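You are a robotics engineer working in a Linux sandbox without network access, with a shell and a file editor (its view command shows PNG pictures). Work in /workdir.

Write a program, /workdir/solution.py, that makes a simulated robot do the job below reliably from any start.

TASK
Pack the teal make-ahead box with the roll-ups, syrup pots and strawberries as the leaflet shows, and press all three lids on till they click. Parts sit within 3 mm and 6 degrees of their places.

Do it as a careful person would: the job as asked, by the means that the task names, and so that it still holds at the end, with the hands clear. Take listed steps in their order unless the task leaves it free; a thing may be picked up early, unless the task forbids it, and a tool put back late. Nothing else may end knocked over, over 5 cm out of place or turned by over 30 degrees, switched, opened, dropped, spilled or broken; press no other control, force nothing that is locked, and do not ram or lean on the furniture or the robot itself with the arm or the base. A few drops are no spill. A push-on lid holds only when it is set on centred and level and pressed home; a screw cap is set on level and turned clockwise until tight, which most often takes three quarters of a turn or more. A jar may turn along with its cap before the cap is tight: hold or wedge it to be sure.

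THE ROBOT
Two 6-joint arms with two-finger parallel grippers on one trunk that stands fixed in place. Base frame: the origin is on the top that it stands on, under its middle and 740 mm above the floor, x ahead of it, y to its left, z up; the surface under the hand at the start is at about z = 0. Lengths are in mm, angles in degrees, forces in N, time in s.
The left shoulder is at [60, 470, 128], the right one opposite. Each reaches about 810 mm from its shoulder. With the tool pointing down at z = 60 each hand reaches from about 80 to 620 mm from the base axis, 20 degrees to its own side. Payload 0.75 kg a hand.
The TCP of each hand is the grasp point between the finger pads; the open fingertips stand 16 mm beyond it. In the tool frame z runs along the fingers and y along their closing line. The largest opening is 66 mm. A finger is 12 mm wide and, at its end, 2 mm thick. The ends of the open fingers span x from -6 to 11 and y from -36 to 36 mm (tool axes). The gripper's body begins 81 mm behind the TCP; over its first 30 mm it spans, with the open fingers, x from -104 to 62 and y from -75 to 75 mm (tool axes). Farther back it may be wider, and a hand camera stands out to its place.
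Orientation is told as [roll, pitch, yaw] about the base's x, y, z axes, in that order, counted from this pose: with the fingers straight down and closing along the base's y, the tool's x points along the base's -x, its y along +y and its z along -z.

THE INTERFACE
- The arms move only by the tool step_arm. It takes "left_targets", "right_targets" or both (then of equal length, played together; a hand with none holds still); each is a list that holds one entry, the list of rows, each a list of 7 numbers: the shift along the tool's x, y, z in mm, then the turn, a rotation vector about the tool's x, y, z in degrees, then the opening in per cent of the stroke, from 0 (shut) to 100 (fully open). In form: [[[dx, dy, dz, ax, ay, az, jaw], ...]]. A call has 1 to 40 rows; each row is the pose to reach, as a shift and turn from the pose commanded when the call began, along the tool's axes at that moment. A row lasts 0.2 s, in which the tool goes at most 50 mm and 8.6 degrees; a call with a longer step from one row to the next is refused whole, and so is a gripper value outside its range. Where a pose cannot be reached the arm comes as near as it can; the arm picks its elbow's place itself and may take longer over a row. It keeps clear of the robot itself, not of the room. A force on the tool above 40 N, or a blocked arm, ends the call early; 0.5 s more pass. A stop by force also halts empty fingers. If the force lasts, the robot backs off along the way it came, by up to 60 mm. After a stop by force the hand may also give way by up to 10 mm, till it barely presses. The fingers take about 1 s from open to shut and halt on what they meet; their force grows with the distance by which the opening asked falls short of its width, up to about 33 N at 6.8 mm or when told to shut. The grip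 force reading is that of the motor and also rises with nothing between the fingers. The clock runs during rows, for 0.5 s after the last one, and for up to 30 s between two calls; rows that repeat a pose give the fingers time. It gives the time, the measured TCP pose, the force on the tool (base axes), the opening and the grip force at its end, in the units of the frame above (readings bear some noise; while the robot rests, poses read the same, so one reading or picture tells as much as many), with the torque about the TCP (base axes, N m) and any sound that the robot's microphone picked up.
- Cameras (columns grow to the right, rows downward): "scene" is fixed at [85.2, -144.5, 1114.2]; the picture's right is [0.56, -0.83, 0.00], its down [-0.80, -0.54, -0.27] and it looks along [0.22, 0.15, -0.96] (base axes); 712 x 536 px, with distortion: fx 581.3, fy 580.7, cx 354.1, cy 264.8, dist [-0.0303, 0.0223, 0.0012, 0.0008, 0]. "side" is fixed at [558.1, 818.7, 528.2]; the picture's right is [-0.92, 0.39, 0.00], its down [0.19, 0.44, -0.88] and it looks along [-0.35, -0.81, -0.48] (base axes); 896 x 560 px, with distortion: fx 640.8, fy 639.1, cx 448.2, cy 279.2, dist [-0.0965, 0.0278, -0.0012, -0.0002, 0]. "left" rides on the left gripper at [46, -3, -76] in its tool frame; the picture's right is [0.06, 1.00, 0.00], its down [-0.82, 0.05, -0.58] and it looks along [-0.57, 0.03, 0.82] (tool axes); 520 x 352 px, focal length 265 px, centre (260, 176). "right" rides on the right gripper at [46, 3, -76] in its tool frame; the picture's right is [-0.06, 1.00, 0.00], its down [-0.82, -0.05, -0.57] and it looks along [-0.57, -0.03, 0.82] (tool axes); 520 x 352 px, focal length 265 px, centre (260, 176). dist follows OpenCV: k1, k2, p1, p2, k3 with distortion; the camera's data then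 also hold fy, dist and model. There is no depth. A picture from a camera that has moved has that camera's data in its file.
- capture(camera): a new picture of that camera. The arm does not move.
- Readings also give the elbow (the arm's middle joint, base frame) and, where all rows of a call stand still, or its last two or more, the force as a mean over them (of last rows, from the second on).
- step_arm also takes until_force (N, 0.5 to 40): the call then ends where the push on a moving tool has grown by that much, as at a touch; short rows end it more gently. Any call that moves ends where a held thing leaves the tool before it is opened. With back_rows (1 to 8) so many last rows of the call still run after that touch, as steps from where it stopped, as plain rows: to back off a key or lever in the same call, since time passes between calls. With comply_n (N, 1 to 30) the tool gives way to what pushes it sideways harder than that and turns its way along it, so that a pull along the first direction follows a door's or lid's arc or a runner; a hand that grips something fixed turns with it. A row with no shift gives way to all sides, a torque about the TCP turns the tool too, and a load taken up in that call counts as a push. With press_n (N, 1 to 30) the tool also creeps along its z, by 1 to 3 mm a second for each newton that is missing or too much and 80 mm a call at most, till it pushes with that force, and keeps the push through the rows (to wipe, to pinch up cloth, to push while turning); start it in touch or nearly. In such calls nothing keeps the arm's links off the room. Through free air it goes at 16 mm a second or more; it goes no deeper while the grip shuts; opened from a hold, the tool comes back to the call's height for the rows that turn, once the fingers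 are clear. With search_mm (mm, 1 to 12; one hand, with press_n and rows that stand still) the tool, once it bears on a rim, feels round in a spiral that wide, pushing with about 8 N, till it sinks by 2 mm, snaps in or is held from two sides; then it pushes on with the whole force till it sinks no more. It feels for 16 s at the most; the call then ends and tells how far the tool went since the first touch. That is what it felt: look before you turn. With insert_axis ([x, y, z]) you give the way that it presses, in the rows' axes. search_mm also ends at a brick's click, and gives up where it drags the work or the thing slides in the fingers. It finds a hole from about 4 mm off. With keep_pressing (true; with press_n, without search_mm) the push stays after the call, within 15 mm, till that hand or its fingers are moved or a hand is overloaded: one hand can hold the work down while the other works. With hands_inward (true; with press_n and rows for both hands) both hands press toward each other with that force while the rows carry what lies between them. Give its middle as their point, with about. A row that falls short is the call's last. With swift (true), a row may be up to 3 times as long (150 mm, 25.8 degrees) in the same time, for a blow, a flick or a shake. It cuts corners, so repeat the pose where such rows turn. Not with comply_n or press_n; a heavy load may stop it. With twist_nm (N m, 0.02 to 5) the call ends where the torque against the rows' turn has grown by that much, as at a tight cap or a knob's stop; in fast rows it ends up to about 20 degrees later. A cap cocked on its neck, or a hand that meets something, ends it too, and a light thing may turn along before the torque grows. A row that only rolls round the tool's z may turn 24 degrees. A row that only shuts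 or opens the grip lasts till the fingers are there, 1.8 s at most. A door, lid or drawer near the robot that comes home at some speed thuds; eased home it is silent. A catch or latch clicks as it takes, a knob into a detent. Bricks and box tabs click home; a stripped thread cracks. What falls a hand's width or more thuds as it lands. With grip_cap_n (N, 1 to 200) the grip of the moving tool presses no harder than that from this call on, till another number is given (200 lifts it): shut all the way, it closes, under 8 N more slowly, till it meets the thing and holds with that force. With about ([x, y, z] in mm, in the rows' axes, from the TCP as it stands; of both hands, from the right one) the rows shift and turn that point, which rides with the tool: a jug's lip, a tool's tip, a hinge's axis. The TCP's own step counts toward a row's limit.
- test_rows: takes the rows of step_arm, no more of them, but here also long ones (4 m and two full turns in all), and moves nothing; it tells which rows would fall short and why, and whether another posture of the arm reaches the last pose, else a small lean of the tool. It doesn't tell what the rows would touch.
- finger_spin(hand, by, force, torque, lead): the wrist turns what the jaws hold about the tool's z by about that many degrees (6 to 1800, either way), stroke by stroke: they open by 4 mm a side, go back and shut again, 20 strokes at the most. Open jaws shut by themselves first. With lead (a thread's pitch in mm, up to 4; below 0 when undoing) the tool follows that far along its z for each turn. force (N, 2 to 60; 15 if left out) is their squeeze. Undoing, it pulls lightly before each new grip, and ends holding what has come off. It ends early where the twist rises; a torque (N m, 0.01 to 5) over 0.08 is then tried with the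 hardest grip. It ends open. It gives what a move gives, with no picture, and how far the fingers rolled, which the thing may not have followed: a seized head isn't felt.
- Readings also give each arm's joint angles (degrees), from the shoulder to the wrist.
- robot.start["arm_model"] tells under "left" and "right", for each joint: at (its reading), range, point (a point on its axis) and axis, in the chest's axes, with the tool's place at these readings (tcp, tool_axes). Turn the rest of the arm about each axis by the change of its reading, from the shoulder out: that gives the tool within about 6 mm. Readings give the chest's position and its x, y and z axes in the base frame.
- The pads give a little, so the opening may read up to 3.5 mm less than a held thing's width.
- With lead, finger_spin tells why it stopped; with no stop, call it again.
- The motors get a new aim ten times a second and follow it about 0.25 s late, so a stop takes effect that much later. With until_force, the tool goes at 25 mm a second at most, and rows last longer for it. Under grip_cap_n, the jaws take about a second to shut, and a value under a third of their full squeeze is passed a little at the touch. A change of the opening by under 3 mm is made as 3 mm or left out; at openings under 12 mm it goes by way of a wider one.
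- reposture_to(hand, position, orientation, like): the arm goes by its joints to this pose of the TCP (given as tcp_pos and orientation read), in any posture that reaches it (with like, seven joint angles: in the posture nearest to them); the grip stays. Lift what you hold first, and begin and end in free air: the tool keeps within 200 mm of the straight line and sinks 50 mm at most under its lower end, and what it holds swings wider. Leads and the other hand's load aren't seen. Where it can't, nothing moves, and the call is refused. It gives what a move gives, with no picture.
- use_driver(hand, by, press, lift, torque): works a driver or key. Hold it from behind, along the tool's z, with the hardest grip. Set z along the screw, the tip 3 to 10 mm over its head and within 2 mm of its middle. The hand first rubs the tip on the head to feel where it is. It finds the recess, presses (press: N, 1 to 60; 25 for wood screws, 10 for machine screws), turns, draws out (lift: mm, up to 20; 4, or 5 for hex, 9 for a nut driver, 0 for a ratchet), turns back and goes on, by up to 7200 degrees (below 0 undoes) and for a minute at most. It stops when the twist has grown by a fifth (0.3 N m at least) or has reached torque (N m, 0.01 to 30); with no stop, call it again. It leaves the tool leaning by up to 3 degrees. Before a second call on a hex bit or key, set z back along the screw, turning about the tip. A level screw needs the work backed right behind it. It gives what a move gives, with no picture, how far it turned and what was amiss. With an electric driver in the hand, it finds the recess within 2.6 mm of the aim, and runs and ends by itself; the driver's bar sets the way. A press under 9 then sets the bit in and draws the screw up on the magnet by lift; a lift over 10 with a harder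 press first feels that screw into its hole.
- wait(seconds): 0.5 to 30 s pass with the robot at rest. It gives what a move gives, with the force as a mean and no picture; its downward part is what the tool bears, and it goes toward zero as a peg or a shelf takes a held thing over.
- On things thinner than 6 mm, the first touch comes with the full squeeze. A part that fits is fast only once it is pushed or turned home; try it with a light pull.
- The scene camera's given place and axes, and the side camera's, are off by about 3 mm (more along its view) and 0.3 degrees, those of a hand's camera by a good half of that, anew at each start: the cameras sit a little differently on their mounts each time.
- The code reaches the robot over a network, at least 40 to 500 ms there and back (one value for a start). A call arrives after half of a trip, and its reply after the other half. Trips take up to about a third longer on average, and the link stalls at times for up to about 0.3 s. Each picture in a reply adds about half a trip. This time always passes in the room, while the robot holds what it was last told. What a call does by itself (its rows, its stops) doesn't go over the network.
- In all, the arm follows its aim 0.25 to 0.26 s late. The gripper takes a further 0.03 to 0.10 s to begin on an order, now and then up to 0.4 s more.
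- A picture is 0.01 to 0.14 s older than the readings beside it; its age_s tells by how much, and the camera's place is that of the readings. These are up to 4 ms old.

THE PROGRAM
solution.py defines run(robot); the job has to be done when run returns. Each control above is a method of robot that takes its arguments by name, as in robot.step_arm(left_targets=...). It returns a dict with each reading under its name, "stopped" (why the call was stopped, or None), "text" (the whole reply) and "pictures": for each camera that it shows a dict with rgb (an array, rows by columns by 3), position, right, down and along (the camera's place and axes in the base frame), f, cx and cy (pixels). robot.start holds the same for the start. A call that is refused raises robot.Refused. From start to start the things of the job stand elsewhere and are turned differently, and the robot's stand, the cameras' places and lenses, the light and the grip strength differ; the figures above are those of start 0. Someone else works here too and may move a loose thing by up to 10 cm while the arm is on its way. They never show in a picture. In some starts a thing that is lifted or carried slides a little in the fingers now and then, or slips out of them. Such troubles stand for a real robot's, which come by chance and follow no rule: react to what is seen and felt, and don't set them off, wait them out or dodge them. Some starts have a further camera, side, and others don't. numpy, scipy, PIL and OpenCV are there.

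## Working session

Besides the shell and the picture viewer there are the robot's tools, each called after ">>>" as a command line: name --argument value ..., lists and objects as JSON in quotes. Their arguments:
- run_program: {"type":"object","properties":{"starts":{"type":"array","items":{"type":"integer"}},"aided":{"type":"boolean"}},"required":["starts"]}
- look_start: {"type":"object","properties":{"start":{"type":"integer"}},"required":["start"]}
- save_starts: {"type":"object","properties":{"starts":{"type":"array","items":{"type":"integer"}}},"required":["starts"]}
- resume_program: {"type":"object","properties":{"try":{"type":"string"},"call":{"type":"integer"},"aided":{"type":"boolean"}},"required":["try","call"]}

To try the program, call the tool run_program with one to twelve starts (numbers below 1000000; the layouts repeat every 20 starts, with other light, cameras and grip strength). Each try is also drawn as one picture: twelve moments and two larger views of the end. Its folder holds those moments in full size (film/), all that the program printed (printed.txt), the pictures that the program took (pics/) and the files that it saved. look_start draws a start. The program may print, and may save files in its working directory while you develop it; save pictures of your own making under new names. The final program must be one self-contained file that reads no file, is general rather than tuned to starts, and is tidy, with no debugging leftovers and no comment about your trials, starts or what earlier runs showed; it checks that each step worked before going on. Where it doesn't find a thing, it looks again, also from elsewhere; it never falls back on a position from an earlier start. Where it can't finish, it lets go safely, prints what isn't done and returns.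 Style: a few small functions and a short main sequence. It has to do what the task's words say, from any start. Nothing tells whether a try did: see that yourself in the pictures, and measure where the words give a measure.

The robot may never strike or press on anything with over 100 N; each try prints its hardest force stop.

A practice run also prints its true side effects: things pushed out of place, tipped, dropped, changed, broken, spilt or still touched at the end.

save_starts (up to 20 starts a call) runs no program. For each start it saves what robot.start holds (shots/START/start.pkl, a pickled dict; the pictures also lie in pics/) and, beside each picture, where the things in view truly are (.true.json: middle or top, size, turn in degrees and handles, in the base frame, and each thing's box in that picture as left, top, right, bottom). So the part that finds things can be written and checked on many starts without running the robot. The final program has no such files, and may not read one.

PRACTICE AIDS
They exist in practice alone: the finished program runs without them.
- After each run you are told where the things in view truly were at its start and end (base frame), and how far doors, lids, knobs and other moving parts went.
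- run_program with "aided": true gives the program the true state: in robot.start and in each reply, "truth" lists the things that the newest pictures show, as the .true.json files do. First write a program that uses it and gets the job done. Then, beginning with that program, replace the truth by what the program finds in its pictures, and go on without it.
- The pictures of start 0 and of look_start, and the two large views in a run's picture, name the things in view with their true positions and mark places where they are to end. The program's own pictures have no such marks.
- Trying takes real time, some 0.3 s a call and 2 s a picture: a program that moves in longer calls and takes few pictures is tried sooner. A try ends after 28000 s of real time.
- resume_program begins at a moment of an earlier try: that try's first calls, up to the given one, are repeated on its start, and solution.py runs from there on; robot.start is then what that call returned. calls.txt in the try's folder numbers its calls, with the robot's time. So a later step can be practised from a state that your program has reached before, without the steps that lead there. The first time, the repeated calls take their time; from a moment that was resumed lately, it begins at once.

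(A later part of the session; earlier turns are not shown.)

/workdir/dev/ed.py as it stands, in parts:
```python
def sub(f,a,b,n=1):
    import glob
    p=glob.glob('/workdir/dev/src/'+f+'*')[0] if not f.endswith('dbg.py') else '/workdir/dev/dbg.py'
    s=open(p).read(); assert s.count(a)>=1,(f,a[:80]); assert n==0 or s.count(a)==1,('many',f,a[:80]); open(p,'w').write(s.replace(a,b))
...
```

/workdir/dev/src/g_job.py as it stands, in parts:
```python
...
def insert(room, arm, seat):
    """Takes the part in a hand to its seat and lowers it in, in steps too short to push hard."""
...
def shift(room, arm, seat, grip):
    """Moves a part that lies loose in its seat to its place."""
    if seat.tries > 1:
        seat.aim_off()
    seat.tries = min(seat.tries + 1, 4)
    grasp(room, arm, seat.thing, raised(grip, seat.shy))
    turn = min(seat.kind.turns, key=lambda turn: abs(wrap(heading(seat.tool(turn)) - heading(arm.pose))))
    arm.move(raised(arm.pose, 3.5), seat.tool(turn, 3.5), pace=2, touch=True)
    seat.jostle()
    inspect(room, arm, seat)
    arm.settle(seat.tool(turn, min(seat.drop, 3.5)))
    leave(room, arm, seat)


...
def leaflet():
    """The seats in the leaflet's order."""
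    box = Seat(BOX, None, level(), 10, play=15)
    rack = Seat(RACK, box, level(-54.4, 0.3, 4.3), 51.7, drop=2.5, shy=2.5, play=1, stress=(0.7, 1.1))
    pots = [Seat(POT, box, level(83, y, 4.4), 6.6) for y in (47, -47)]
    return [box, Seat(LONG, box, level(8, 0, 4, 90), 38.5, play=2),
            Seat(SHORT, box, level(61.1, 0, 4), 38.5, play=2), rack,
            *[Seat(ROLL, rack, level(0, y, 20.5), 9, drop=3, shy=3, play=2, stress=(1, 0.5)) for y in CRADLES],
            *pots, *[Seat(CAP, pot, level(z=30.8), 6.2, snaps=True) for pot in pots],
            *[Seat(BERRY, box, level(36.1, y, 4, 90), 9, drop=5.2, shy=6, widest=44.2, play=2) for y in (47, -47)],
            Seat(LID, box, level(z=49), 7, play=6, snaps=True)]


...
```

```bash
cd /workdir; python3 - <<'E'
import sys; sys.path.insert(0,'/workdir/dev')
from ed import *
sub('g_job','drop=5.2, shy=6','drop=5.4, shy=6')
sub('g_job','min(seat.drop, 3.5)','min(seat.drop, 3)')
E
dev/mk.sh; cp -r dev/src dev/src_054; cat dev/src/a_geometry.py dev/src/b_vision.py
```

```text
"""Packs the make-ahead box as its leaflet shows and presses the three lids on.

The scene camera finds the things; the hand cameras measure them by matching
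outlines of known shapes. The same pictures calibrate the arms, whose motor
readings are some degrees off. Lengths are in mm, angles in degrees.
"""
from collections import namedtuple
from contextlib import suppress
from dataclasses import dataclass
from functools import cached_property, lru_cache
from itertools import islice, product

import cv2
import numpy as np
from numpy.linalg import inv, norm
from scipy import ndimage
from scipy.linalg import block_diag
from scipy.signal import fftconvolve
from scipy.spatial import ConvexHull
from scipy.spatial.transform import Rotation


# ---------------------------------------------------------------- geometry

def pose(place=(0, 0, 0), turn=(0, 0, 0)):
    """A 4 x 4 pose from a place and a rotation vector."""
    T = np.eye(4)
    T[:3, :3] = cv2.Rodrigues(np.radians(np.asarray(turn, float)))[0]
    T[:3, 3] = place
    return T


def level(x=0, y=0, z=0, yaw=0):
    return pose((x, y, z), (0, 0, yaw))


def twist(T):
    """The place and the rotation vector of a pose, as six numbers."""
    return np.r_[T[:3, 3], Rotation.from_matrix(T[:3, :3]).as_rotvec(degrees=True)]


def nudged(T, step):
    return T @ pose(step[:3], step[3:])


DOWN = pose(turn=(0, 180, 0))


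def raised(T, height):
    return level(z=height) @ T


def adjoint(T):
    """Turns small steps of the frame T into steps of the frame that T is told in."""
    R = T[:3, :3]
    return np.block([[R, np.radians(np.cross(T[:3, 3], R, axisb=0, axisc=0))], [0 * R, R]])


def heading(T):
    return np.degrees(np.arctan2(T[1, 0], T[0, 0]))


def upright(T, z=None):
    """The level pose with the same place and heading, or else at this height."""
    return level(T[0, 3], T[1, 3], T[2, 3] if z is None else z, heading(T))


def apart(A, B):
    """The distance between two poses, seen from above."""
    return norm(A[:2, 3] - B[:2, 3])


def wrap(angle, period=360):
    return (angle + period / 2) % period - period / 2


def carried(T, points):
    return np.asarray(points, float) @ T[:3, :3].T + T[:3, 3]


def variances(*spreads):
    return np.diag(np.square(np.array(spreads, float)))


def block(xs, ys, zs):
    return np.array([(x, y, z) for x in xs for y in ys for z in zs], float)


def lathe(profile, sides=32):
    """The corners of a round solid from its (radius, height) profile."""
    a = np.arange(sides) * 2 * np.pi / sides
    return np.vstack([np.c_[r * np.cos(a), r * np.sin(a), np.full(sides, z)] for r, z in profile])


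def rounded(x, y, radius, profile, steps=3):
    """Copies of an (outset, height) profile round a rectangle with round corners."""
    out, z = np.array(profile, float).T
    loop = []
    for k, (sx, sy) in enumerate([(1, 1), (-1, 1), (-1, -1), (1, -1)]):
        for a in (k + np.linspace(0, 1, steps + 1)) * np.pi / 2:
            loop.append(np.c_[sx * (x - radius) + (radius + out) * np.cos(a),
                              sy * (y - radius) + (radius + out) * np.sin(a), z])
    return loop


def wall(loop):
    """The convex pieces between neighbouring profiles of a closed loop."""
    return [np.r_[a, b] for a, b in zip(loop, loop[1:] + loop[:1]) if norm(a - b) > 1e-6]


class Shape:
    """A union of convex solids, with sample points along its edges."""

    def __init__(self, solids, spacing=3.0):
        hulls = [ConvexHull(points) for points in solids]
        self.corners = [h.points[h.vertices] for h in hulls]
        self.planes = [np.unique(h.equations.round(5), axis=0) for h in hulls]
        every = np.vstack(self.corners)
        self.bounds = block(*zip(every.min(0), every.max(0)))
        samples = []
        for k, hull in enumerate(hulls):
            rows = self._edge_samples(hull, spacing)
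            for planes in self.planes[:k] + self.planes[k + 1:]:
                rows = rows[(rows[:, :3] @ planes[:, :3].T + planes[:, 3]).max(1) > 0.02]
            samples.append(rows)
        samples = np.vstack(samples)
        self.points, self.along, self.face_a, self.face_b = np.split(samples[:, :12], 4, axis=1)
        self.length, self.broad_a, self.broad_b = samples[:, 12], samples[:, 13] > 20, samples[:, 14] > 20
        self.sharp = (self.face_a * self.face_b).sum(1) < 0.6

    @staticmethod
    def _edge_samples(hull, spacing):
        rows, normals = [], hull.equations[:, :3]
        for i, triangle in enumerate(hull.simplices):
            for corner, j in enumerate(hull.neighbors[i]):
                if j > i and normals[i] @ normals[j] < 0.9999:
                    a, b = hull.points[np.delete(triangle, corner)]
                    size = norm(b - a)
                    n = max(1, round(size / spacing))
                    breadths = norm(np.cross(hull.points[hull.simplices[[i, j]]] - a, b - a), axis=2).max(1) / size
                    rows += [[*(a + (b - a) * (m + 0.5) / n), *(b - a) / size,
                              *normals[i], *normals[j], size / n, *breadths] for m in range(n)]
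        return np.array(rows)

    @staticmethod
    def _near(seen, rays, grow):
        """Which rays pass through the rectangle round these points of a camera's frame."""
        if seen[:, 2].min() < 5:
            return np.full(len(rays), seen[:, 2].max() > 5)
        flat, margin = seen[:, :2] / seen[:, 2:], (2 * abs(grow) + 0.1) / seen[:, 2].min()
        return ((rays[:, :2] > flat.min(0) - margin) & (rays[:, :2] < flat.max(0) + margin)).all(1)

    def depth(self, T, rays, grow=0.0):
        """How deep the rays (x, y, 1) of a camera go before they meet the shape at T."""
        depth, back = np.full(len(rays), np.inf), inv(T)
        if not self._near(carried(T, self.bounds), rays, grow).any():
            return depth
        origin, ways = back[:3, 3], rays @ back[:3, :3].T
        for corners, planes in zip(self.corners, self.planes):
            near = self._near(carried(T, corners), rays, grow)
            if near.any():
                slope = ways[near] @ planes[:, :3].T + 1e-12
                t = -(planes[:, :3] @ origin + planes[:, 3] - grow) / slope
                enter, leave = np.where(slope < 0, t, 0).max(1), np.where(slope > 0, t, np.inf).min(1)
                depth[near] = np.minimum(depth[near], np.where(enter < leave, enter, np.inf))
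        return depth

    def gap(self, points):
        """About how far the nearest of these points is from the shape, up to 15; negative inside."""
        low, high = self.bounds[0] - 15, self.bounds[-1] + 15
        points = points[((points > low) & (points < high)).all(1)]
        return min((points @ planes[:, :3].T + planes[:, 3]).max(1).min(initial=15) for planes in self.planes)


# ---------------------------------------------------------------- pictures

GRAZE = 0.3
WOOD = np.array([190, 152, 110])
WOOD_RANGE = ((18, 46), (0.25, 0.58), (60, 252))
SHINE_RANGE = ((-99, 999), (-1, 0.28), (150, 999))


def in_range(image, bounds):
    """From 0 to 1: whether colours lie within soft bounds of hue, saturation and value."""
    hsv = cv2.cvtColor(image.astype(np.float32), cv2.COLOR_RGB2HSV)
    hsv[..., 0] = (hsv[..., 0] + 60) % 360 - 60
    low, high = np.array(bounds, float).T
    return np.clip(np.minimum(hsv - low, high - hsv) / (4, 0.12, 50) + 0.5, 0, 1).prod(-1)


class View:
    """A picture without distortion."""

    def __init__(self, picture):
        rgb = picture["rgb"]
        self.focal = picture["f"]
        self.centre = np.array([picture["cx"], picture["cy"]]) - 0.5
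        if picture.get("dist") is not None:
            u, v = self.centre
            given = np.array([[self.focal, 0, u], [0, picture["fy"], v], [0, 0, 1]])
            ideal = np.array([[self.focal, 0, u], [0, self.focal, v], [0, 0, 1]])
            rgb = cv2.undistort(rgb, given, np.array(picture["dist"], float), None, ideal)
        self.image = cv2.GaussianBlur(rgb.astype(np.float32), (0, 0), 0.6)
        self.size = np.array(rgb.shape[1::-1])
        turn = Rotation.from_matrix(np.c_[picture["right"], picture["down"], picture["along"]])
        self.told_pose = pose(picture["position"], turn.as_rotvec(degrees=True))

    def pixels(self, points):
        return points[..., :2] / points[..., 2:] * self.focal + self.centre

    def rays(self, pixels):
        return np.c_[(pixels - self.centre) / self.focal, np.ones(len(pixels))]

    def holds(self, pixels):
        return ((pixels > 3) & (pixels < self.size - 4)).all(-1)

    def colours(self, pixels):
        return cv2.remap(self.image, pixels.astype(np.float32), None, cv2.INTER_LINEAR,
                         borderMode=cv2.BORDER_REPLICATE)

    @cached_property
    def balance(self):
        """The gains that undo light and colour cast, with the table top as a white card."""
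        wood = in_range(self.image, WOOD_RANGE) > 0.5
        return WOOD / np.median(self.image[wood], axis=0) if wood.mean() > 0.03 else 1


class Outline:
    """The edges of a shape that a view shows, given the shape's pose T in the camera."""

    def __init__(self, view, shape, T, covers=()):
        points, turn = carried(T, shape.points), T[:3, :3]
        rays = points @ turn / norm(points, axis=1, keepdims=True)
        a, b = -(shape.face_a * rays).sum(1), -(shape.face_b * rays).sum(1)
        drawn = np.where(shape.sharp, (a > 0) | (b > 0), a * b < 0)
        # A broad face at a grazing angle mirrors what lies beyond it, so its far edge does not show.
        mirror = (np.maximum(a, b) < GRAZE) & np.where(a > b, shape.broad_a, shape.broad_b)
        i = np.flatnonzero(drawn & ~mirror & (points[:, 2] > 20))
        i = i[view.holds(view.pixels(points[i]))]
        for cover, place, grow in [*covers, (shape, T, -0.1)]:
            i = i[cover.depth(place, points[i] / points[i, 2:], grow) > points[i, 2] - 0.3]
        points, self.index = points[i], i
        self.pixels, self.play = view.pixels(points), 0.3 * view.focal / points[:, 2]
        step = view.pixels(points + 0.1 * shape.along[i] @ turn.T) - self.pixels + 1e-9
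        self.tangent = step / norm(step, axis=1, keepdims=True)
        self.normal = self.tangent @ [[0, 1], [-1, 0]]
        inside = [np.isfinite(shape.depth(T, view.rays(self.pixels + s * self.normal))) for s in (0.6, -0.6)]
        self.normal[inside[0]] *= -1
        self.outer = inside[0] != inside[1]
        self.weight = np.minimum(10 * norm(step, axis=1) * shape.length[i], 6) * np.where(self.outer, 1, 0.3)
        pull = np.c_[self.normal, -(self.normal * points[:, :2]).sum(1) / points[:, 2]]
        pull = pull * view.focal / points[:, 2:] @ turn
        self.slopes = np.c_[pull, np.radians(np.cross(shape.points[i], pull))]

    def evidence(self, view, tints, reach):
        """Where edges cross each sample's normal, and how much each looks like the shape's."""
        steps = np.arange(-2 * reach - 6, 2 * reach + 7) / 2
        line = self.pixels[:, None] + steps[:, None] * self.normal[:, None]
        strips = [view.colours(line + s * self.tangent[:, None]) for s in (-1, 0, 1)]
        colour = sum(strips) / 3
        scale = ndimage.uniform_filter1d(colour.mean(2), 9, axis=1) + 40
        change = norm(np.roll(colour, -1, 1) - np.roll(colour, 1, 1), axis=2) / scale
        sideways = norm(strips[2] - strips[0], axis=2) / scale / 2
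        before, after = np.roll(change, 1, 1), np.roll(change, -1, 1)
        peak = (change > before) & (change >= after) & (abs(steps) <= reach)
        offset = steps + peak * 0.25 * (before - after) / np.minimum(before - 2 * change + after, -1e-6)
        hues = np.array([tint(colour) for tint in tints])
        drop = np.clip((np.roll(hues, 4, 2) - np.roll(hues, -4, 2)).max(0), -0.2, 0.8)
        likeness = np.where(self.outer[:, None], 0.2 + drop, 0.6)
        return offset, peak * likeness * change ** 2 / (change ** 2 + 4 * sideways ** 2 + 0.04 ** 2)


def best_guess(outline, strength, doubt, reach):
    """The step of pose, among those that the doubt allows, that lays most samples on edges."""
    random = np.random.default_rng(0)
    rows, middle = np.arange(len(strength))[:, None], strength.shape[1] // 2
    mean, spread, firmness = np.zeros(6), doubt, inv(doubt)
    for blur in np.geomspace(max(reach / 5, 1.5), 0.8, 6):
        field = np.minimum(ndimage.gaussian_filter1d(strength, 2 * blur, axis=1) * 5 * blur, 1)
        guesses = random.multivariate_normal(mean, spread, 600, check_valid="ignore")
        columns = np.clip(np.rint(2 * outline.slopes @ guesses.T).astype(int) + middle, 0, 2 * middle)
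        score = 0.1 * outline.weight @ field[rows, columns] - 0.5 * (guesses @ firmness * guesses).sum(1)
        best = guesses[np.argsort(score)[-30:]]
        mean, spread = best[-8:].mean(0), 1.5 * np.cov(best.T)
    return mean


Fit = namedtuple("Fit", "pose information pull share score length surprise")


def match(view, shape, tints, T, doubt, covers=()):
    """Lays a shape on its edges, starting from T with the covariance doubt.

    Gives the pose, the information and the pull that the edges have on it, and how much
    they confirm of the silhouette (share) and of the whole length of edges in view (score);
    None if little is in view.
    """
    expected, firmness = T, inv(doubt)
    for stage in range(4):
        outline = Outline(view, shape, T, covers)
        if outline.weight.sum() < 25:
            return None
        J = outline.slopes
        if stage == 0:
            reach = int(np.clip(3 * np.sqrt(np.percentile((J @ doubt * J).sum(1), 80)), 3, 60))
            T = nudged(T, best_guess(outline, outline.evidence(view, tints, reach)[1], doubt, reach))
            continue
        offset, strength = outline.evidence(view, tints, 7)
        step, so_far = np.zeros(6), twist(inv(expected) @ T)
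        for blur in np.geomspace(2.5 / stage, 0.6, 6):
            miss, width = offset - (J @ step)[:, None], np.hypot(blur, outline.play)
            vote = strength * np.exp(-0.5 * (miss / width[:, None]) ** 2)
            total = vote.sum(1)
            weight = outline.weight * total / (total + 0.15) / (15 * width ** 2)
            information = J.T @ (J * weight[:, None])
            pull = J.T @ (weight * (vote * miss).sum(1) / (total + 1e-9))
            step += np.linalg.solve(information + firmness, pull - firmness @ (so_far + step))
        T = nudged(T, step)
    confirmed = np.minimum(total / np.where(outline.outer, 0.6, 0.45), 1)
    share, score = (np.average(confirmed, weights=outline.weight * k + 1e-6) for k in (outline.outer, 1))
    shift = twist(inv(expected) @ T)
    return Fit(T, information, firmness @ shift, share, score, outline.weight.sum(), shift @ firmness @ shift)


def dullness(view, shape, T):
    """How much of the top edge of a plate at T fails to shine white."""
    half, _, top = shape.bounds[-1]
    pixels = view.pixels(carried(T, block(np.linspace(6 - half, half - 6, 25), (-1.5, 0, 1.5), [top])))
    shine = in_range(view.colours(pixels.reshape(25, 3, 2)) * view.balance, SHINE_RANGE).max(1)
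    return 1 - np.average(shine, weights=view.holds(pixels[1::3]) + 1e-6)


CELL = 2.5
TABLE = np.stack(np.meshgrid(np.arange(-40, 600, CELL), np.arange(-620, 660, CELL), indexing="ij"), -1)
OPEN_TABLE = (TABLE[..., 0] < 540) & (norm(TABLE, axis=2) > 130)


def footprint(solids, yaw):
    """A pattern that is positive under the solids and negative round them."""
    corners = [carried(level(yaw=yaw), solid)[:, 1::-1] / CELL for solid in solids]
    half = int(abs(np.vstack(corners)).max()) + 7

    def filled(groups):
        mask = np.zeros((2 * half + 1, 2 * half + 1), np.uint8)
        for points in groups:
            cv2.fillConvexPoly(mask, cv2.convexHull(np.rint((points + half) * 8).astype(np.int32)), 1, shift=3)
        return mask

    inside, distance = filled(corners), ndimage.distance_transform_edt(1 - filled([np.vstack(corners)]))
    round_it = (distance > 1) & (distance < 5)
    return (inside / inside.sum() - round_it / round_it.sum()).astype(np.float32)


def roundness(plan, radius):
    """Up to 1: how much of a circle round each cell the edges of a picture follow."""
    slopes = cv2.Sobel(plan, -1, 1, 0) + 1j * cv2.Sobel(plan, -1, 0, 1)
    edges = (slopes ** 2).sum(-1)
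    edges /= abs(edges) + (0.5 * plan.mean(-1) + 20) ** 2
    steps = np.arange(-12, 13) * CELL
    ways = steps + 1j * steps[:, None]
    ring = np.exp(-((abs(ways) - radius) / CELL) ** 2 - 2j * np.angle(ways))
    return fftconvolve(edges, ring / abs(ring).sum(), "same").real


def likely_places(view, camera, kind):
    """Where a kind of thing stands out in its colour or by its round rim: (x, y, yaw), the likeliest first."""
    solids = kind.solids[:kind.coloured]
    corners = np.vstack(solids)
    likeness = np.max([in_range(view.image * view.balance, colour) for colour in kind.colours], axis=0)
    layers, plans = np.dstack([kind.tints[0](view.image), likeness]).astype(np.float32), []
    for z in [kind.top] if kind.rim else np.linspace(corners[:, 2].min(), corners[:, 2].max(), 5)[2:]:
        seen = carried(inv(camera), np.dstack([TABLE, np.full(TABLE.shape[:2], z + 3 - kind.bottom)]))
        pixels = view.pixels(np.maximum(seen, (-np.inf, -np.inf, 1))).astype(np.float32)
        plans.append(cv2.remap(layers, pixels, None, cv2.INTER_LINEAR, borderMode=cv2.BORDER_REPLICATE))
    plan = np.mean(plans, axis=0)
    yaws = [0] if len(kind.turns) > 2 else np.arange(0, 180, np.degrees(5 / abs(corners[:, :2]).max()))
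    patterns = [footprint(solids, yaw) for yaw in yaws]
    coloured = plan[..., 1] * (view.holds(pixels) & OPEN_TABLE)
    scores = np.array([cv2.filter2D(coloured, -1, pattern.clip(0)) for pattern in patterns])
    if kind.rim:
        scores = (roundness(view.colours(pixels), kind.rim) - 0.4) * np.clip(2.5 * scores, 0, 1)
    else:
        scores *= [cv2.filter2D(plan.sum(-1), -1, pattern) for pattern in patterns]
    best, room = scores.max(0), max(13, int(np.ptp(corners[:, :2], axis=0).min() / CELL))
    peaks = np.argwhere((best == ndimage.maximum_filter(best, room)) & (best > 0.04))
    peaks = sorted(map(tuple, peaks), key=lambda cell: -best[cell])
    return [(*TABLE[i, j], yaws[scores[:, i, j].argmax()]) for i, j in peaks]
```

>>> run_program --starts '[147,148,149,150,151,152,153,154,155,156,157,158]' --aided true

```text
start 147: the program ran to its end; ended at 167 s after 75 calls; force stops 0; side effects: none; picture: runs/054_start147/film.png
truly, at the start (base frame, mm): make-ahead box middle [305.0, 90.0, 28.0], turned -14.0 degrees; long divider middle [283.0, -160.0, 27.0], turned -90.0 degrees; short divider middle [243.0, -125.0, 27.0], turned -90.0 degrees; roll-up rack middle [400.0, 482.0, 24.0], turned -89.0 degrees; french toast roll-up middle [476.0, 328.0, 22.0], turned -89.0 degrees; french toast roll-up middle [420.0, 327.0, 22.0], turned -89.0 degrees; french toast roll-up middle [365.0, 326.0, 22.0], turned -89.0 degrees; french toast roll-up middle [309.0, 325.0, 22.0], turned -89.0 degrees; syrup pot middle [258.0, 528.0, 21.0], turned 100.0 degrees; garnish strawberry middle [245.0, 359.0, 21.0], turned -89.0 degrees; syrup pot middle [265.0, 439.0, 21.0], turned 130.0 degrees; garnish strawberry middle [246.0, 284.0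, 21.0], turned -89.0 degrees; syrup pot lid middle [113.0, -170.0, 5.0], turned -68.0 degrees; syrup pot lid middle [276.0, -324.0, 9.0], turned 73.0 degrees; make-ahead box lid middle [415.0, -215.0, 18.0], turned -90.0 degrees; box lid tray middle [365.0, -215.0, 8.0], turned -90.0 degrees
truly, at the end (base frame, mm): make-ahead box middle [305.0, 90.0, 28.0], turned -14.0 degrees; long divider middle [283.0, -160.0, 27.0], turned -90.0 degrees; short divider middle [243.0, -125.0, 27.0], turned -90.0 degrees; roll-up rack middle [400.0, 482.0, 24.0], turned -89.0 degrees; french toast roll-up middle [476.0, 328.0, 22.0], turned -89.0 degrees; french toast roll-up middle [420.0, 327.0, 22.0], turned -89.0 degrees; french toast roll-up middle [365.0, 326.0, 22.0], turned -89.0 degrees; french toast roll-up middle [309.0, 325.0, 22.0], turned -89.0 degrees; syrup pot middle [258.0, 528.0, 21.0], turned 100.0 degrees; garnish strawberry middle [245.0, 359.0, 21.0], turned -89.0 degrees; syrup pot middle [265.0, 439.0, 21.0], turned 130.0 degrees; garnish strawberry middle [246.0, 284.0, 21.0], turned -89.0 degrees; syrup pot lid middle [113.0, -170.0, 5.0], turned -68.0 degrees; syrup pot lid middle [276.0, -324.0, 9.0], turned 73.0 degrees; make-ahead box lid middle [415.0, -215.0, 18.0], turned -90.0 degrees; roll-up tray middle [357.0, 396.0, 9.0], turned -89.0 degrees
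Stopped: the pot lid is nowhere to be seen
Not done: box, long divider, short divider, rack, roll-up, roll-up, roll-up, roll-up, syrup pot, syrup pot, pot lid, pot lid, strawberry, strawberry, box lid

start 148: the program ran to its end; ended at 980 s after 597 calls; force stops 0; side effects: none; picture: runs/054_start148/film.png
truly, at the start (base frame, mm): make-ahead box middle [363.0, -12.0, 28.0], turned -23.0 degrees; long divider middle [283.0, -260.0, 27.0], turned -90.0 degrees; short divider middle [243.0, -225.0, 27.0], turned -90.0 degrees; roll-up rack middle [410.0, 380.0, 24.0], turned -90.0 degrees; french toast roll-up middle [484.0, 225.0, 22.0], turned -90.0 degrees; french toast roll-up middle [428.0, 225.0, 22.0], turned -90.0 degrees; french toast roll-up middle [372.0, 225.0, 22.0], turned -90.0 degrees; french toast roll-up middle [316.0, 225.0, 22.0], turned -90.0 degrees; syrup pot middle [260.0, 410.0, 21.0], turned -90.0 degrees; garnish strawberry middle [253.0, 260.0, 21.0], turned -90.0 degrees; syrup pot middle [260.0, 335.0, 21.0], turned -90.0 degrees; garnish strawberry middle [253.0, 185.0, 21.0], turned -90.0 degrees; syrup pot lid middle [54.0, -272.0, 5.0], turned 47.0 degrees; syrup pot lid middle [255.0, -425.0, 9.0], turned -90.0 degrees; make-ahead box lid middle [415.0, -315.0, 18.0], turned -90.0 degrees; make-ahead box leaflet middle [635.0, -37.0, 133.0], turned -91.0 degrees
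truly, at the end (base frame, mm): make-ahead box middle [192.0, 8.0, 28.0], turned -89.0 degrees; long divider middle [191.0, 1.0, 27.0], turned -179.0 degrees; short divider middle [192.0, -51.0, 27.0], turned -89.0 degrees; roll-up rack middle [192.0, 64.0, 24.0], turned -89.0 degrees; french toast roll-up middle [219.0, 62.0, 21.0], turned 91.0 degrees; french toast roll-up middle [167.0, 62.0, 21.0], turned -89.0 degrees; french toast roll-up middle [255.0, 62.0, 21.0], turned -90.0 degrees; french toast roll-up middle [127.0, 62.0, 21.0], turned -89.0 degrees; syrup pot middle [146.0, -74.0, 21.0], turned -149.0 degrees; garnish strawberry middle [146.0, -29.0, 20.0], turned 1.0 degrees; syrup pot middle [240.0, -74.0, 21.0], turned -59.0 degrees; garnish strawberry middle [238.0, -28.0, 20.0], turned 0.0 degrees; syrup pot lid middle [240.0, -74.0, 35.0], turned 123.0 degrees; syrup pot lid middle [146.0, -74.0, 35.0], turned -14.0 degrees; make-ahead box lid middle [192.0, 8.0, 62.0], turned -89.0 degrees; box lid tray middle [364.0, -315.0, 8.0], turned -90.0 degrees
The box is packed and its three lids have clicked.

start 149: the program ran to its end; ended at 848 s after 564 calls; force stops 0; side effects: bb short is still touched; picture: runs/054_start149/film.png
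truly, at the start (base frame, mm): make-ahead box middle [328.0, 100.0, 28.0], turned -89.0 degrees; long divider middle [283.0, -160.0, 27.0], turned -90.0 degrees; short divider middle [243.0, -125.0, 27.0], turned -90.0 degrees; roll-up rack middle [418.0, 449.0, 25.0], turned -97.0 degrees; french toast roll-up middle [484.0, 325.0, 22.0], turned -90.0 degrees; french toast roll-up middle [428.0, 325.0, 22.0], turned -90.0 degrees; french toast roll-up middle [372.0, 325.0, 22.0], turned -90.0 degrees; french toast roll-up middle [316.0, 325.0, 22.0], turned -90.0 degrees; syrup pot middle [260.0, 510.0, 21.0], turned -90.0 degrees; garnish strawberry middle [253.0, 360.0, 21.0], turned -90.0 degrees; syrup pot middle [260.0, 435.0, 21.0], turned -90.0 degrees; garnish strawberry middle [253.0, 285.0, 21.0], turned -90.0 degrees; syrup pot lid middle [140.0, -298.0, 5.0], turned -79.0 degrees; syrup pot lid middle [255.0, -325.0, 9.0], turned -90.0 degrees; make-ahead box lid middle [415.0, -215.0, 18.0], turned -90.0 degrees; box lid tray middle [365.0, -215.0, 8.0], turned -90.0 degrees
truly, at the end (base frame, mm): make-ahead box middle [193.0, 77.0, 28.0], turned -89.0 degrees; long divider middle [193.0, 69.0, 27.0], turned -179.0 degrees; short divider middle [246.0, -115.0, 49.0], turned -90.0 degrees; roll-up rack middle [418.0, 449.0, 25.0], turned -97.0 degrees; french toast roll-up middle [484.0, 325.0, 22.0], turned -90.0 degrees; french toast roll-up middle [428.0, 325.0, 22.0], turned -90.0 degrees; french toast roll-up middle [372.0, 325.0, 22.0], turned -90.0 degrees; french toast roll-up middle [316.0, 325.0, 22.0], turned -90.0 degrees; syrup pot middle [260.0, 510.0, 21.0], turned -90.0 degrees; garnish strawberry middle [253.0, 360.0, 21.0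], turned -90.0 degrees; syrup pot middle [260.0, 435.0, 21.0], turned -90.0 degrees; garnish strawberry middle [253.0, 285.0, 21.0], turned -90.0 degrees; syrup pot lid middle [140.0, -298.0, 5.0], turned -79.0 degrees; syrup pot lid middle [255.0, -326.0, 9.0], turned -90.0 degrees; make-ahead box lid middle [415.0, -215.0, 18.0], turned -90.0 degrees; box lid tray middle [365.0, -215.0, 8.0], turned -90.0 degrees
Setback: the fingers do not get round the short divider
Setback: the short divider goes in beside its slot
Setback: the short divider does not go in
Setback: the short divider does not go in
Stopped: the short divider could not be put in place
Setback: the left hand falls short
Not done: short divider, rack, roll-up, roll-up, roll-up, roll-up, syrup pot, syrup pot, pot lid, pot lid, strawberry, strawberry, box lid

start 150: the program ran to its end; ended at 1363 s after 672 calls; force stops 0; side effects: none; picture: runs/054_start150/film.png
truly, at the start (base frame, mm): make-ahead box middle [344.0, 46.0, 28.0], turned -88.0 degrees; long divider middle [283.0, -210.0, 27.0], turned -90.0 degrees; short divider middle [243.0, -175.0, 27.0], turned -90.0 degrees; roll-up rack middle [410.0, 430.0, 24.0], turned -90.0 degrees; french toast roll-up middle [484.0, 275.0, 22.0], turned -90.0 degrees; french toast roll-up middle [428.0, 275.0, 22.0], turned -90.0 degrees; french toast roll-up middle [372.0, 275.0, 22.0], turned -90.0 degrees; french toast roll-up middle [316.0, 275.0, 22.0], turned -90.0 degrees; syrup pot middle [260.0, 460.0, 21.0], turned -90.0 degrees; garnish strawberry middle [253.0, 310.0, 21.0], turned -90.0 degrees; syrup pot middle [260.0, 385.0, 21.0], turned -90.0 degrees; garnish strawberry middle [253.0, 235.0,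 21.0], turned -90.0 degrees; syrup pot lid middle [68.0, -238.0, 5.0], turned 120.0 degrees; syrup pot lid middle [249.0, -389.0, 9.0], turned 156.0 degrees; make-ahead box lid middle [415.0, -265.0, 18.0], turned -90.0 degrees; roll-up tray middle [365.0, 345.0, 9.0], turned -90.0 degrees
truly, at the end (base frame, mm): make-ahead box middle [201.0, 24.0, 28.0], turned -90.0 degrees; long divider middle [201.0, 16.0, 27.0], turned 0.0 degrees; short divider middle [201.0, -38.0, 27.0], turned -90.0 degrees; roll-up rack middle [201.0, 78.0, 24.0], turned -90.0 degrees; french toast roll-up middle [225.0, 77.0, 21.0], turned -90.0 degrees; french toast roll-up middle [174.0, 78.0, 21.0], turned -90.0 degrees; french toast roll-up middle [264.0, 77.0, 21.0], turned -90.0 degrees; french toast roll-up middle [136.0, 77.0, 21.0], turned -90.0 degrees; syrup pot middle [155.0, -59.0, 21.0], turned -179.0 degrees; garnish strawberry middle [156.0, -12.0, 20.0], turned 3.0 degrees; syrup pot middle [248.0, -58.0, 21.0], turned -60.0 degrees; garnish strawberry middle [248.0, -12.0, 20.0], turned 0.0 degrees; syrup pot lid middle [248.0, -58.0, 35.0], turned -179.0 degrees; syrup pot lid middle [155.0, -59.0, 36.0], turned -158.0 degrees; make-ahead box lid middle [201.0, 24.0, 62.0], turned -90.0 degrees; roll-up tray middle [365.0, 345.0, 9.0], turned -90.0 degrees
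The box is packed and its three lids have clicked.

start 151: the program ran to its end; ended at 922 s after 579 calls; force stops 0; side effects: none; picture: runs/054_start151/film.png
truly, at the start (base frame, mm): make-ahead box middle [372.0, -2.0, 28.0], turned -97.0 degrees; long divider middle [283.0, -260.0, 27.0], turned -90.0 degrees; short divider middle [243.0, -225.0, 27.0], turned -90.0 degrees; roll-up rack middle [405.0, 398.0, 24.0], turned -89.0 degrees; french toast roll-up middle [481.0, 245.0, 22.0], turned -89.0 degrees; french toast roll-up middle [425.0, 244.0, 22.0], turned -89.0 degrees; french toast roll-up middle [369.0, 243.0, 22.0], turned -89.0 degrees; french toast roll-up middle [313.0, 242.0, 22.0], turned -89.0 degrees; syrup pot middle [254.0, 426.0, 21.0], turned -89.0 degrees; garnish strawberry middle [250.0, 275.0, 21.0], turned -89.0 degrees; syrup pot middle [275.0, 364.0, 21.0], turned -61.0 degrees; garnish strawberry middle [251.0, 201.0, 21.0], turned -89.0 degrees; syrup pot lid middle [59.0, -339.0, 5.0], turned 138.0 degrees; syrup pot lid middle [266.0, -430.0, 9.0], turned -121.0 degrees; make-ahead box lid middle [415.0, -315.0, 18.0], turned -90.0 degrees; roll-up tray middle [361.0, 313.0, 9.0], turned -89.0 degrees
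truly, at the end (base frame, mm): make-ahead box middle [194.0, 6.0, 28.0], turned -91.0 degrees; long divider middle [195.0, -1.0, 27.0], turned -1.0 degrees; short divider middle [194.0, -55.0, 27.0], turned -91.0 degrees; roll-up rack middle [194.0, 60.0, 24.0], turned -91.0 degrees; french toast roll-up middle [219.0, 60.0, 21.0], turned -91.0 degrees; french toast roll-up middle [167.0, 61.0, 21.0], turned -91.0 degrees; french toast roll-up middle [257.0, 58.0, 20.0], turned -91.0 degrees; french toast roll-up middle [130.0, 61.0, 21.0], turned -90.0 degrees; syrup pot middle [147.0, -75.0, 21.0], turned -149.0 degrees; garnish strawberry middle [148.0, -30.0, 20.0], turned -1.0 degrees; syrup pot middle [241.0, -78.0, 21.0], turned -46.0 degrees; garnish strawberry middle [240.0, -31.0, 20.0], turned 0.0 degrees; syrup pot lid middle [241.0, -78.0, 36.0], turned -177.0 degrees; syrup pot lid middle [147.0, -75.0, 35.0], turned -62.0 degrees; make-ahead box lid middle [195.0, 6.0, 63.0], turned -91.0 degrees; roll-up tray middle [361.0, 313.0, 9.0], turned -89.0 degrees
The box is packed and its three lids have clicked.

start 152: the program ran to its end; ended at 963 s after 639 calls; force stops 0; side effects: none; picture: runs/054_start152/film.png
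truly, at the start (base frame, mm): make-ahead box middle [266.0, -33.0, 28.0], turned -7.0 degrees; long divider middle [283.0, -260.0, 27.0], turned -90.0 degrees; short divider middle [243.0, -225.0, 27.0], turned -90.0 degrees; roll-up rack middle [410.0, 380.0, 24.0], turned -90.0 degrees; french toast roll-up middle [484.0, 225.0, 22.0], turned -90.0 degrees; french toast roll-up middle [428.0, 225.0, 22.0], turned -90.0 degrees; french toast roll-up middle [372.0, 225.0, 22.0], turned -90.0 degrees; french toast roll-up middle [316.0, 225.0, 22.0], turned -90.0 degrees; syrup pot middle [260.0, 410.0, 21.0], turned -90.0 degrees; garnish strawberry middle [253.0, 260.0, 21.0], turned -90.0 degrees; syrup pot middle [260.0, 335.0, 21.0], turned -90.0 degrees; garnish strawberry middle [253.0, 185.0, 21.0], turned -90.0 degrees; syrup pot lid middle [135.0, -312.0, 5.0], turned -47.0 degrees; syrup pot lid middle [255.0, -425.0, 9.0], turned -90.0 degrees; make-ahead box lid middle [415.0, -315.0, 18.0], turned -90.0 degrees; roll-up tray middle [365.0, 295.0, 9.0], turned -90.0 degrees
truly, at the end (base frame, mm): make-ahead box middle [195.0, 1.0, 28.0], turned -90.0 degrees; long divider middle [194.0, -7.0, 27.0], turned 180.0 degrees; short divider middle [194.0, -59.0, 27.0], turned -90.0 degrees; roll-up rack middle [195.0, 56.0, 24.0], turned -90.0 degrees; french toast roll-up middle [222.0, 54.0, 21.0], turned 90.0 degrees; french toast roll-up middle [170.0, 55.0, 21.0], turned -90.0 degrees; french toast roll-up middle [259.0, 57.0, 21.0], turned -90.0 degrees; french toast roll-up middle [130.0, 56.0, 21.0], turned -90.0 degrees; syrup pot middle [147.0, -81.0, 21.0], turned -137.0 degrees; garnish strawberry middle [147.0, -35.0, 20.0], turned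 0.0 degrees; syrup pot middle [241.0, -81.0, 21.0], turned -45.0 degrees; garnish strawberry middle [241.0, -36.0, 20.0], turned -1.0 degrees; syrup pot lid middle [242.0, -81.0, 36.0], turned -22.0 degrees; syrup pot lid middle [147.0, -81.0, 36.0], turned -14.0 degrees; make-ahead box lid middle [195.0, 1.0, 63.0], turned -90.0 degrees; box lid tray middle [365.0, -315.0, 8.0], turned -90.0 degrees
The box is packed and its three lids have clicked.

start 153: the program ran to its end; ended at 1522 s after 904 calls; force stops 0; side effects: none; picture: runs/054_start153/film.png
truly, at the start (base frame, mm): make-ahead box middle [271.0, -3.0, 28.0], turned 164.0 degrees; long divider middle [283.0, -260.0, 27.0], turned -90.0 degrees; short divider middle [243.0, -225.0, 27.0], turned -90.0 degrees; roll-up rack middle [410.0, 380.0, 24.0], turned -90.0 degrees; french toast roll-up middle [484.0, 225.0, 22.0], turned -90.0 degrees; french toast roll-up middle [428.0, 225.0, 22.0], turned -90.0 degrees; french toast roll-up middle [372.0, 225.0, 22.0], turned -90.0 degrees; french toast roll-up middle [316.0, 225.0, 22.0], turned -90.0 degrees; syrup pot middle [260.0, 410.0, 21.0], turned -90.0 degrees; garnish strawberry middle [253.0, 260.0, 21.0], turned -90.0 degrees; syrup pot middle [260.0, 335.0, 21.0], turned -90.0 degrees; garnish strawberry middle [253.0, 185.0, 21.0], turned -90.0 degrees; syrup pot lid middle [98.0, -278.0, 5.0], turned -92.0 degrees; syrup pot lid middle [267.0, -443.0, 9.0], turned -104.0 degrees; make-ahead box lid middle [415.0, -315.0, 18.0], turned -90.0 degrees; roll-up tray middle [365.0, 295.0, 9.0], turned -90.0 degrees
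truly, at the end (base frame, mm): make-ahead box middle [193.0, 3.0, 28.0], turned -89.0 degrees; long divider middle [193.0, -5.0, 27.0], turned -179.0 degrees; short divider middle [194.0, -58.0, 27.0], turned -89.0 degrees; roll-up rack middle [192.0, 57.0, 24.0], turned -89.0 degrees; french toast roll-up middle [219.0, 57.0, 21.0], turned 91.0 degrees; french toast roll-up middle [167.0, 57.0, 21.0], turned -89.0 degrees; french toast roll-up middle [257.0, 59.0, 21.0], turned -89.0 degrees; french toast roll-up middle [128.0, 56.0, 21.0], turned -89.0 degrees; syrup pot middle [148.0, -80.0, 21.0], turned -123.0 degrees; garnish strawberry middle [147.0, -34.0, 20.0], turned 1.0 degrees; syrup pot middle [242.0, -79.0, 21.0], turned -132.0 degrees; garnish strawberry middle [241.0, -34.0, 20.0], turned 2.0 degrees; syrup pot lid middle [242.0, -79.0, 36.0], turned -77.0 degrees; syrup pot lid middle [148.0, -80.0, 35.0], turned -43.0 degrees; make-ahead box lid middle [193.0, 3.0, 63.0], turned -89.0 degrees; box lid tray middle [365.0, -315.0, 8.0], turned -90.0 degrees
Setback: the long divider does not go in
Setback: the syrup pot is not where it was
The box is packed and its three lids have clicked.

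start 154: the program ran to its end; ended at 1497 s after 717 calls; force stops 0; side effects: none; picture: runs/054_start154/film.png
truly, at the start (base frame, mm): make-ahead box middle [345.0, 90.0, 28.0], turned -90.0 degrees; long divider middle [283.0, -160.0, 27.0], turned -90.0 degrees; short divider middle [243.0, -125.0, 27.0], turned -90.0 degrees; roll-up rack middle [410.0, 480.0, 24.0], turned -90.0 degrees; french toast roll-up middle [484.0, 325.0, 22.0], turned -90.0 degrees; french toast roll-up middle [428.0, 325.0, 22.0], turned -90.0 degrees; french toast roll-up middle [372.0, 325.0, 22.0], turned -90.0 degrees; french toast roll-up middle [316.0, 325.0, 22.0], turned -90.0 degrees; syrup pot middle [260.0, 510.0, 21.0], turned -90.0 degrees; garnish strawberry middle [253.0, 360.0, 21.0], turned -90.0 degrees; syrup pot middle [260.0, 435.0, 21.0], turned -90.0 degrees; garnish strawberry middle [253.0, 285.0, 21.0], turned -90.0 degrees; syrup pot lid middle [74.0, -246.0, 5.0], turned 179.0 degrees; syrup pot lid middle [255.0, -325.0, 9.0], turned -90.0 degrees; make-ahead box lid middle [415.0, -215.0, 18.0], turned -90.0 degrees; roll-up tray middle [365.0, 395.0, 9.0], turned -90.0 degrees
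truly, at the end (base frame, mm): make-ahead box middle [195.0, 75.0, 28.0], turned -90.0 degrees; long divider middle [195.0, 67.0, 27.0], turned -180.0 degrees; short divider middle [195.0, 15.0, 27.0], turned -90.0 degrees; roll-up rack middle [193.0, 130.0, 24.0], turned -90.0 degrees; french toast roll-up middle [218.0, 130.0, 21.0], turned -90.0 degrees; french toast roll-up middle [166.0, 131.0, 21.0], turned -90.0 degrees; french toast roll-up middle [256.0, 131.0, 21.0], turned -90.0 degrees; french toast roll-up middle [129.0, 130.0, 21.0], turned -90.0 degrees; syrup pot middle [148.0, -7.0, 21.0], turned 165.0 degrees; garnish strawberry middle [148.0, 38.0, 20.0], turned 0.0 degrees; syrup pot middle [242.0, -7.0, 21.0], turned -135.0 degrees; garnish strawberry middle [241.0, 39.0, 20.0], turned 0.0 degrees; syrup pot lid middle [242.0, -7.0, 35.0], turned -121.0 degrees; syrup pot lid middle [148.0, -7.0, 36.0], turned -45.0 degrees; make-ahead box lid middle [195.0, 75.0, 63.0], turned -90.0 degrees; roll-up tray middle [365.0, 395.0, 9.0], turned -90.0 degrees
Setback: the box is not where it was
The box is packed and its three lids have clicked.

start 155: the program ran to its end; ended at 1081 s after 657 calls; force stops 0; side effects: none; picture: runs/054_start155/film.png
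truly, at the start (base frame, mm): make-ahead box middle [336.0, -10.0, 28.0], turned -84.0 degrees; long divider middle [283.0, -260.0, 27.0], turned -90.0 degrees; short divider middle [243.0, -225.0, 27.0], turned -90.0 degrees; roll-up rack middle [410.0, 380.0, 24.0], turned -90.0 degrees; french toast roll-up middle [484.0, 225.0, 22.0], turned -90.0 degrees; french toast roll-up middle [428.0, 225.0, 22.0], turned -90.0 degrees; french toast roll-up middle [372.0, 225.0, 22.0], turned -90.0 degrees; french toast roll-up middle [316.0, 225.0, 22.0], turned -90.0 degrees; syrup pot middle [254.0, 420.0, 21.0], turned -49.0 degrees; garnish strawberry middle [253.0, 260.0, 21.0], turned -90.0 degrees; syrup pot middle [260.0, 335.0, 21.0], turned -90.0 degrees; garnish strawberry middle [253.0, 185.0, 21.0], turned -90.0 degrees; syrup pot lid middle [132.0, -354.0, 5.0], turned 161.0 degrees; syrup pot lid middle [255.0, -425.0, 9.0], turned -90.0 degrees; make-ahead box lid middle [415.0, -315.0, 18.0], turned -90.0 degrees; roll-up tray middle [365.0, 295.0, 9.0], turned -90.0 degrees
truly, at the end (base frame, mm): make-ahead box middle [192.0, 6.0, 28.0], turned -90.0 degrees; long divider middle [192.0, -2.0, 27.0], turned 0.0 degrees; short divider middle [192.0, -56.0, 27.0], turned -90.0 degrees; roll-up rack middle [193.0, 60.0, 24.0], turned -90.0 degrees; french toast roll-up middle [218.0, 60.0, 21.0], turned 90.0 degrees; french toast roll-up middle [167.0, 60.0, 21.0], turned -90.0 degrees; french toast roll-up middle [258.0, 59.0, 21.0], turned -90.0 degrees; french toast roll-up middle [129.0, 58.0, 21.0], turned -90.0 degrees; syrup pot middle [145.0, -77.0, 21.0], turned -109.0 degrees; garnish strawberry middle [145.0, -31.0, 20.0], turned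 -1.0 degrees; syrup pot middle [240.0, -77.0, 21.0], turned -59.0 degrees; garnish strawberry middle [239.0, -31.0, 20.0], turned 0.0 degrees; syrup pot lid middle [240.0, -77.0, 35.0], turned -124.0 degrees; syrup pot lid middle [145.0, -77.0, 36.0], turned -14.0 degrees; make-ahead box lid middle [192.0, 6.0, 62.0], turned -90.0 degrees; box lid tray middle [365.0, -315.0, 8.0], turned -90.0 degrees
Setback: the roll-up has tipped in the fingers
Setback: the roll-up is not where it was
Setback: the roll-up is not where it was
The box is packed and its three lids have clicked.

start 156: the program ran to its end; ended at 1377 s after 924 calls; force stops 0; side effects: none; picture: runs/054_start156/film.png
truly, at the start (base frame, mm): make-ahead box middle [338.0, 88.0, 28.0], turned -96.0 degrees; long divider middle [283.0, -160.0, 27.0], turned -90.0 degrees; short divider middle [243.0, -125.0, 27.0], turned -90.0 degrees; roll-up rack middle [410.0, 480.0, 24.0], turned -90.0 degrees; french toast roll-up middle [484.0, 325.0, 22.0], turned -90.0 degrees; french toast roll-up middle [428.0, 325.0, 22.0], turned -90.0 degrees; french toast roll-up middle [372.0, 325.0, 22.0], turned -90.0 degrees; french toast roll-up middle [316.0, 325.0, 22.0], turned -90.0 degrees; syrup pot middle [281.0, 517.0, 21.0], turned -117.0 degrees; garnish strawberry middle [253.0, 360.0, 21.0], turned -90.0 degrees; syrup pot middle [260.0, 435.0, 21.0], turned -90.0 degrees; garnish strawberry middle [253.0, 285.0, 21.0], turned -90.0 degrees; syrup pot lid middle [75.0, -299.0, 5.0], turned -66.0 degrees; syrup pot lid middle [247.0, -334.0, 9.0], turned -33.0 degrees; make-ahead box lid middle [415.0, -215.0, 18.0], turned -90.0 degrees; roll-up tray middle [365.0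, 395.0, 9.0], turned -90.0 degrees
truly, at the end (base frame, mm): make-ahead box middle [197.0, 72.0, 28.0], turned -90.0 degrees; long divider middle [197.0, 65.0, 27.0], turned -180.0 degrees; short divider middle [198.0, 12.0, 27.0], turned -90.0 degrees; roll-up rack middle [197.0, 127.0, 24.0], turned -90.0 degrees; french toast roll-up middle [222.0, 127.0, 21.0], turned -90.0 degrees; french toast roll-up middle [172.0, 127.0, 21.0], turned -90.0 degrees; french toast roll-up middle [262.0, 128.0, 21.0], turned -90.0 degrees; french toast roll-up middle [133.0, 125.0, 21.0], turned -90.0 degrees; syrup pot middle [151.0, -10.0, 21.0], turned 138.0 degrees; garnish strawberry middle [150.0, 37.0, 20.0], turned -1.0 degrees; syrup pot middle [245.0, -10.0, 21.0], turned -134.0 degrees; garnish strawberry middle [244.0, 36.0, 20.0], turned -1.0 degrees; syrup pot lid middle [152.0, -10.0, 36.0], turned -96.0 degrees; syrup pot lid middle [245.0, -10.0, 35.0], turned 11.0 degrees; make-ahead box lid middle [197.0, 72.0, 63.0], turned -90.0 degrees; roll-up tray middle [365.0, 395.0, 9.0], turned -90.0 degrees
The box is packed and its three lids have clicked.

start 157: the program ran to its end; ended at 1198 s after 703 calls; force stops 0; side effects: none; picture: runs/054_start157/film.png
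truly, at the start (base frame, mm): make-ahead box middle [348.0, -3.0, 28.0], turned -1.0 degrees; long divider middle [205.0, -293.0, 23.0], turned 92.0 degrees; short divider middle [243.0, -225.0, 27.0], turned -90.0 degrees; roll-up rack middle [410.0, 380.0, 24.0], turned -90.0 degrees; french toast roll-up middle [484.0, 225.0, 22.0], turned -90.0 degrees; french toast roll-up middle [428.0, 225.0, 22.0], turned -90.0 degrees; french toast roll-up middle [372.0, 225.0, 22.0], turned -90.0 degrees; french toast roll-up middle [316.0, 225.0, 22.0], turned -90.0 degrees; syrup pot middle [260.0, 410.0, 21.0], turned -90.0 degrees; garnish strawberry middle [253.0, 260.0, 21.0], turned -90.0 degrees; syrup pot middle [260.0, 335.0, 21.0], turned -90.0 degrees; garnish strawberry middle [253.0, 185.0, 21.0], turned -90.0 degrees; syrup pot lid middle [100.0, -339.0, 5.0], turned -159.0 degrees; syrup pot lid middle [255.0, -425.0, 9.0], turned -90.0 degrees; make-ahead box lid middle [415.0, -315.0, 18.0], turned -90.0 degrees; make-ahead box leaflet middle [630.0, -10.0, 133.0], turned -90.0 degrees
truly, at the end (base frame, mm): make-ahead box middle [192.0, 5.0, 28.0], turned -90.0 degrees; long divider middle [192.0, -3.0, 27.0], turned 0.0 degrees; short divider middle [192.0, -55.0, 27.0], turned -89.0 degrees; roll-up rack middle [192.0, 61.0, 24.0], turned -90.0 degrees; french toast roll-up middle [219.0, 61.0, 21.0], turned 90.0 degrees; french toast roll-up middle [167.0, 60.0, 21.0], turned -90.0 degrees; french toast roll-up middle [255.0, 61.0, 21.0], turned -90.0 degrees; french toast roll-up middle [127.0, 60.0, 21.0], turned -90.0 degrees; syrup pot middle [146.0, -77.0, 21.0], turned -121.0 degrees; garnish strawberry middle [147.0, -32.0, 20.0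], turned -1.0 degrees; syrup pot middle [240.0, -77.0, 21.0], turned -41.0 degrees; garnish strawberry middle [239.0, -32.0, 20.0], turned 2.0 degrees; syrup pot lid middle [240.0, -76.0, 36.0], turned -83.0 degrees; syrup pot lid middle [146.0, -77.0, 35.0], turned -27.0 degrees; make-ahead box lid middle [192.0, 5.0, 62.0], turned -90.0 degrees; box lid tray middle [366.0, -315.0, 8.0], turned -90.0 degrees
Setback: the left hand falls short
Setback: the left hand falls short
Setback: stopped in row 4 (right hand): the held thing left the tool; the commanded pose is now the measured one
The box is packed and its three lids have clicked.

start 158: the program ran to its end; ended at 1271 s after 730 calls; force stops 0; side effects: none; picture: runs/054_start158/film.png
truly, at the start (base frame, mm): make-ahead box middle [339.0, 92.0, 28.0], turned 7.0 degrees; long divider middle [162.0, -201.0, 23.0], turned -113.0 degrees; short divider middle [243.0, -125.0, 27.0], turned -90.0 degrees; roll-up rack middle [410.0, 480.0, 24.0], turned -90.0 degrees; french toast roll-up middle [484.0, 325.0, 22.0], turned -90.0 degrees; french toast roll-up middle [428.0, 325.0, 22.0], turned -90.0 degrees; french toast roll-up middle [372.0, 325.0, 22.0], turned -90.0 degrees; french toast roll-up middle [316.0, 325.0, 22.0], turned -90.0 degrees; syrup pot middle [260.0, 510.0, 21.0], turned -90.0 degrees; garnish strawberry middle [253.0, 360.0, 21.0], turned -90.0 degrees; syrup pot middle [260.0, 435.0, 21.0], turned -90.0 degrees; garnish strawberry middle [253.0, 285.0, 21.0], turned -90.0 degrees; syrup pot lid middle [245.0, -245.0, 9.0], turned -90.0 degrees; syrup pot lid middle [255.0, -325.0, 9.0], turned -90.0 degrees; make-ahead box lid middle [415.0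, -215.0, 18.0], turned -90.0 degrees; box lid tray middle [365.0, -215.0, 8.0], turned -90.0 degrees
truly, at the end (base frame, mm): make-ahead box middle [199.0, 71.0, 28.0], turned -89.0 degrees; long divider middle [199.0, 64.0, 27.0], turned 1.0 degrees; short divider middle [199.0, 10.0, 27.0], turned -89.0 degrees; roll-up rack middle [198.0, 126.0, 24.0], turned -89.0 degrees; french toast roll-up middle [223.0, 126.0, 21.0], turned -89.0 degrees; french toast roll-up middle [173.0, 126.0, 21.0], turned -89.0 degrees; french toast roll-up middle [263.0, 128.0, 21.0], turned -89.0 degrees; french toast roll-up middle [134.0, 125.0, 21.0], turned -89.0 degrees; syrup pot middle [153.0, -11.0, 21.0], turned 164.0 degrees; garnish strawberry middle [153.0, 35.0, 20.0], turned 0.0 degrees; syrup pot middle [247.0, -10.0, 21.0], turned -133.0 degrees; garnish strawberry middle [246.0, 36.0, 20.0], turned -1.0 degrees; syrup pot lid middle [247.0, -10.0, 35.0], turned -74.0 degrees; syrup pot lid middle [153.0, -11.0, 36.0], turned -44.0 degrees; make-ahead box lid middle [199.0, 71.0, 62.0], turned -89.0 degrees; roll-up tray middle [365.0, 395.0, 9.0], turned -90.0 degrees
The box is packed and its three lids have clicked.
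```

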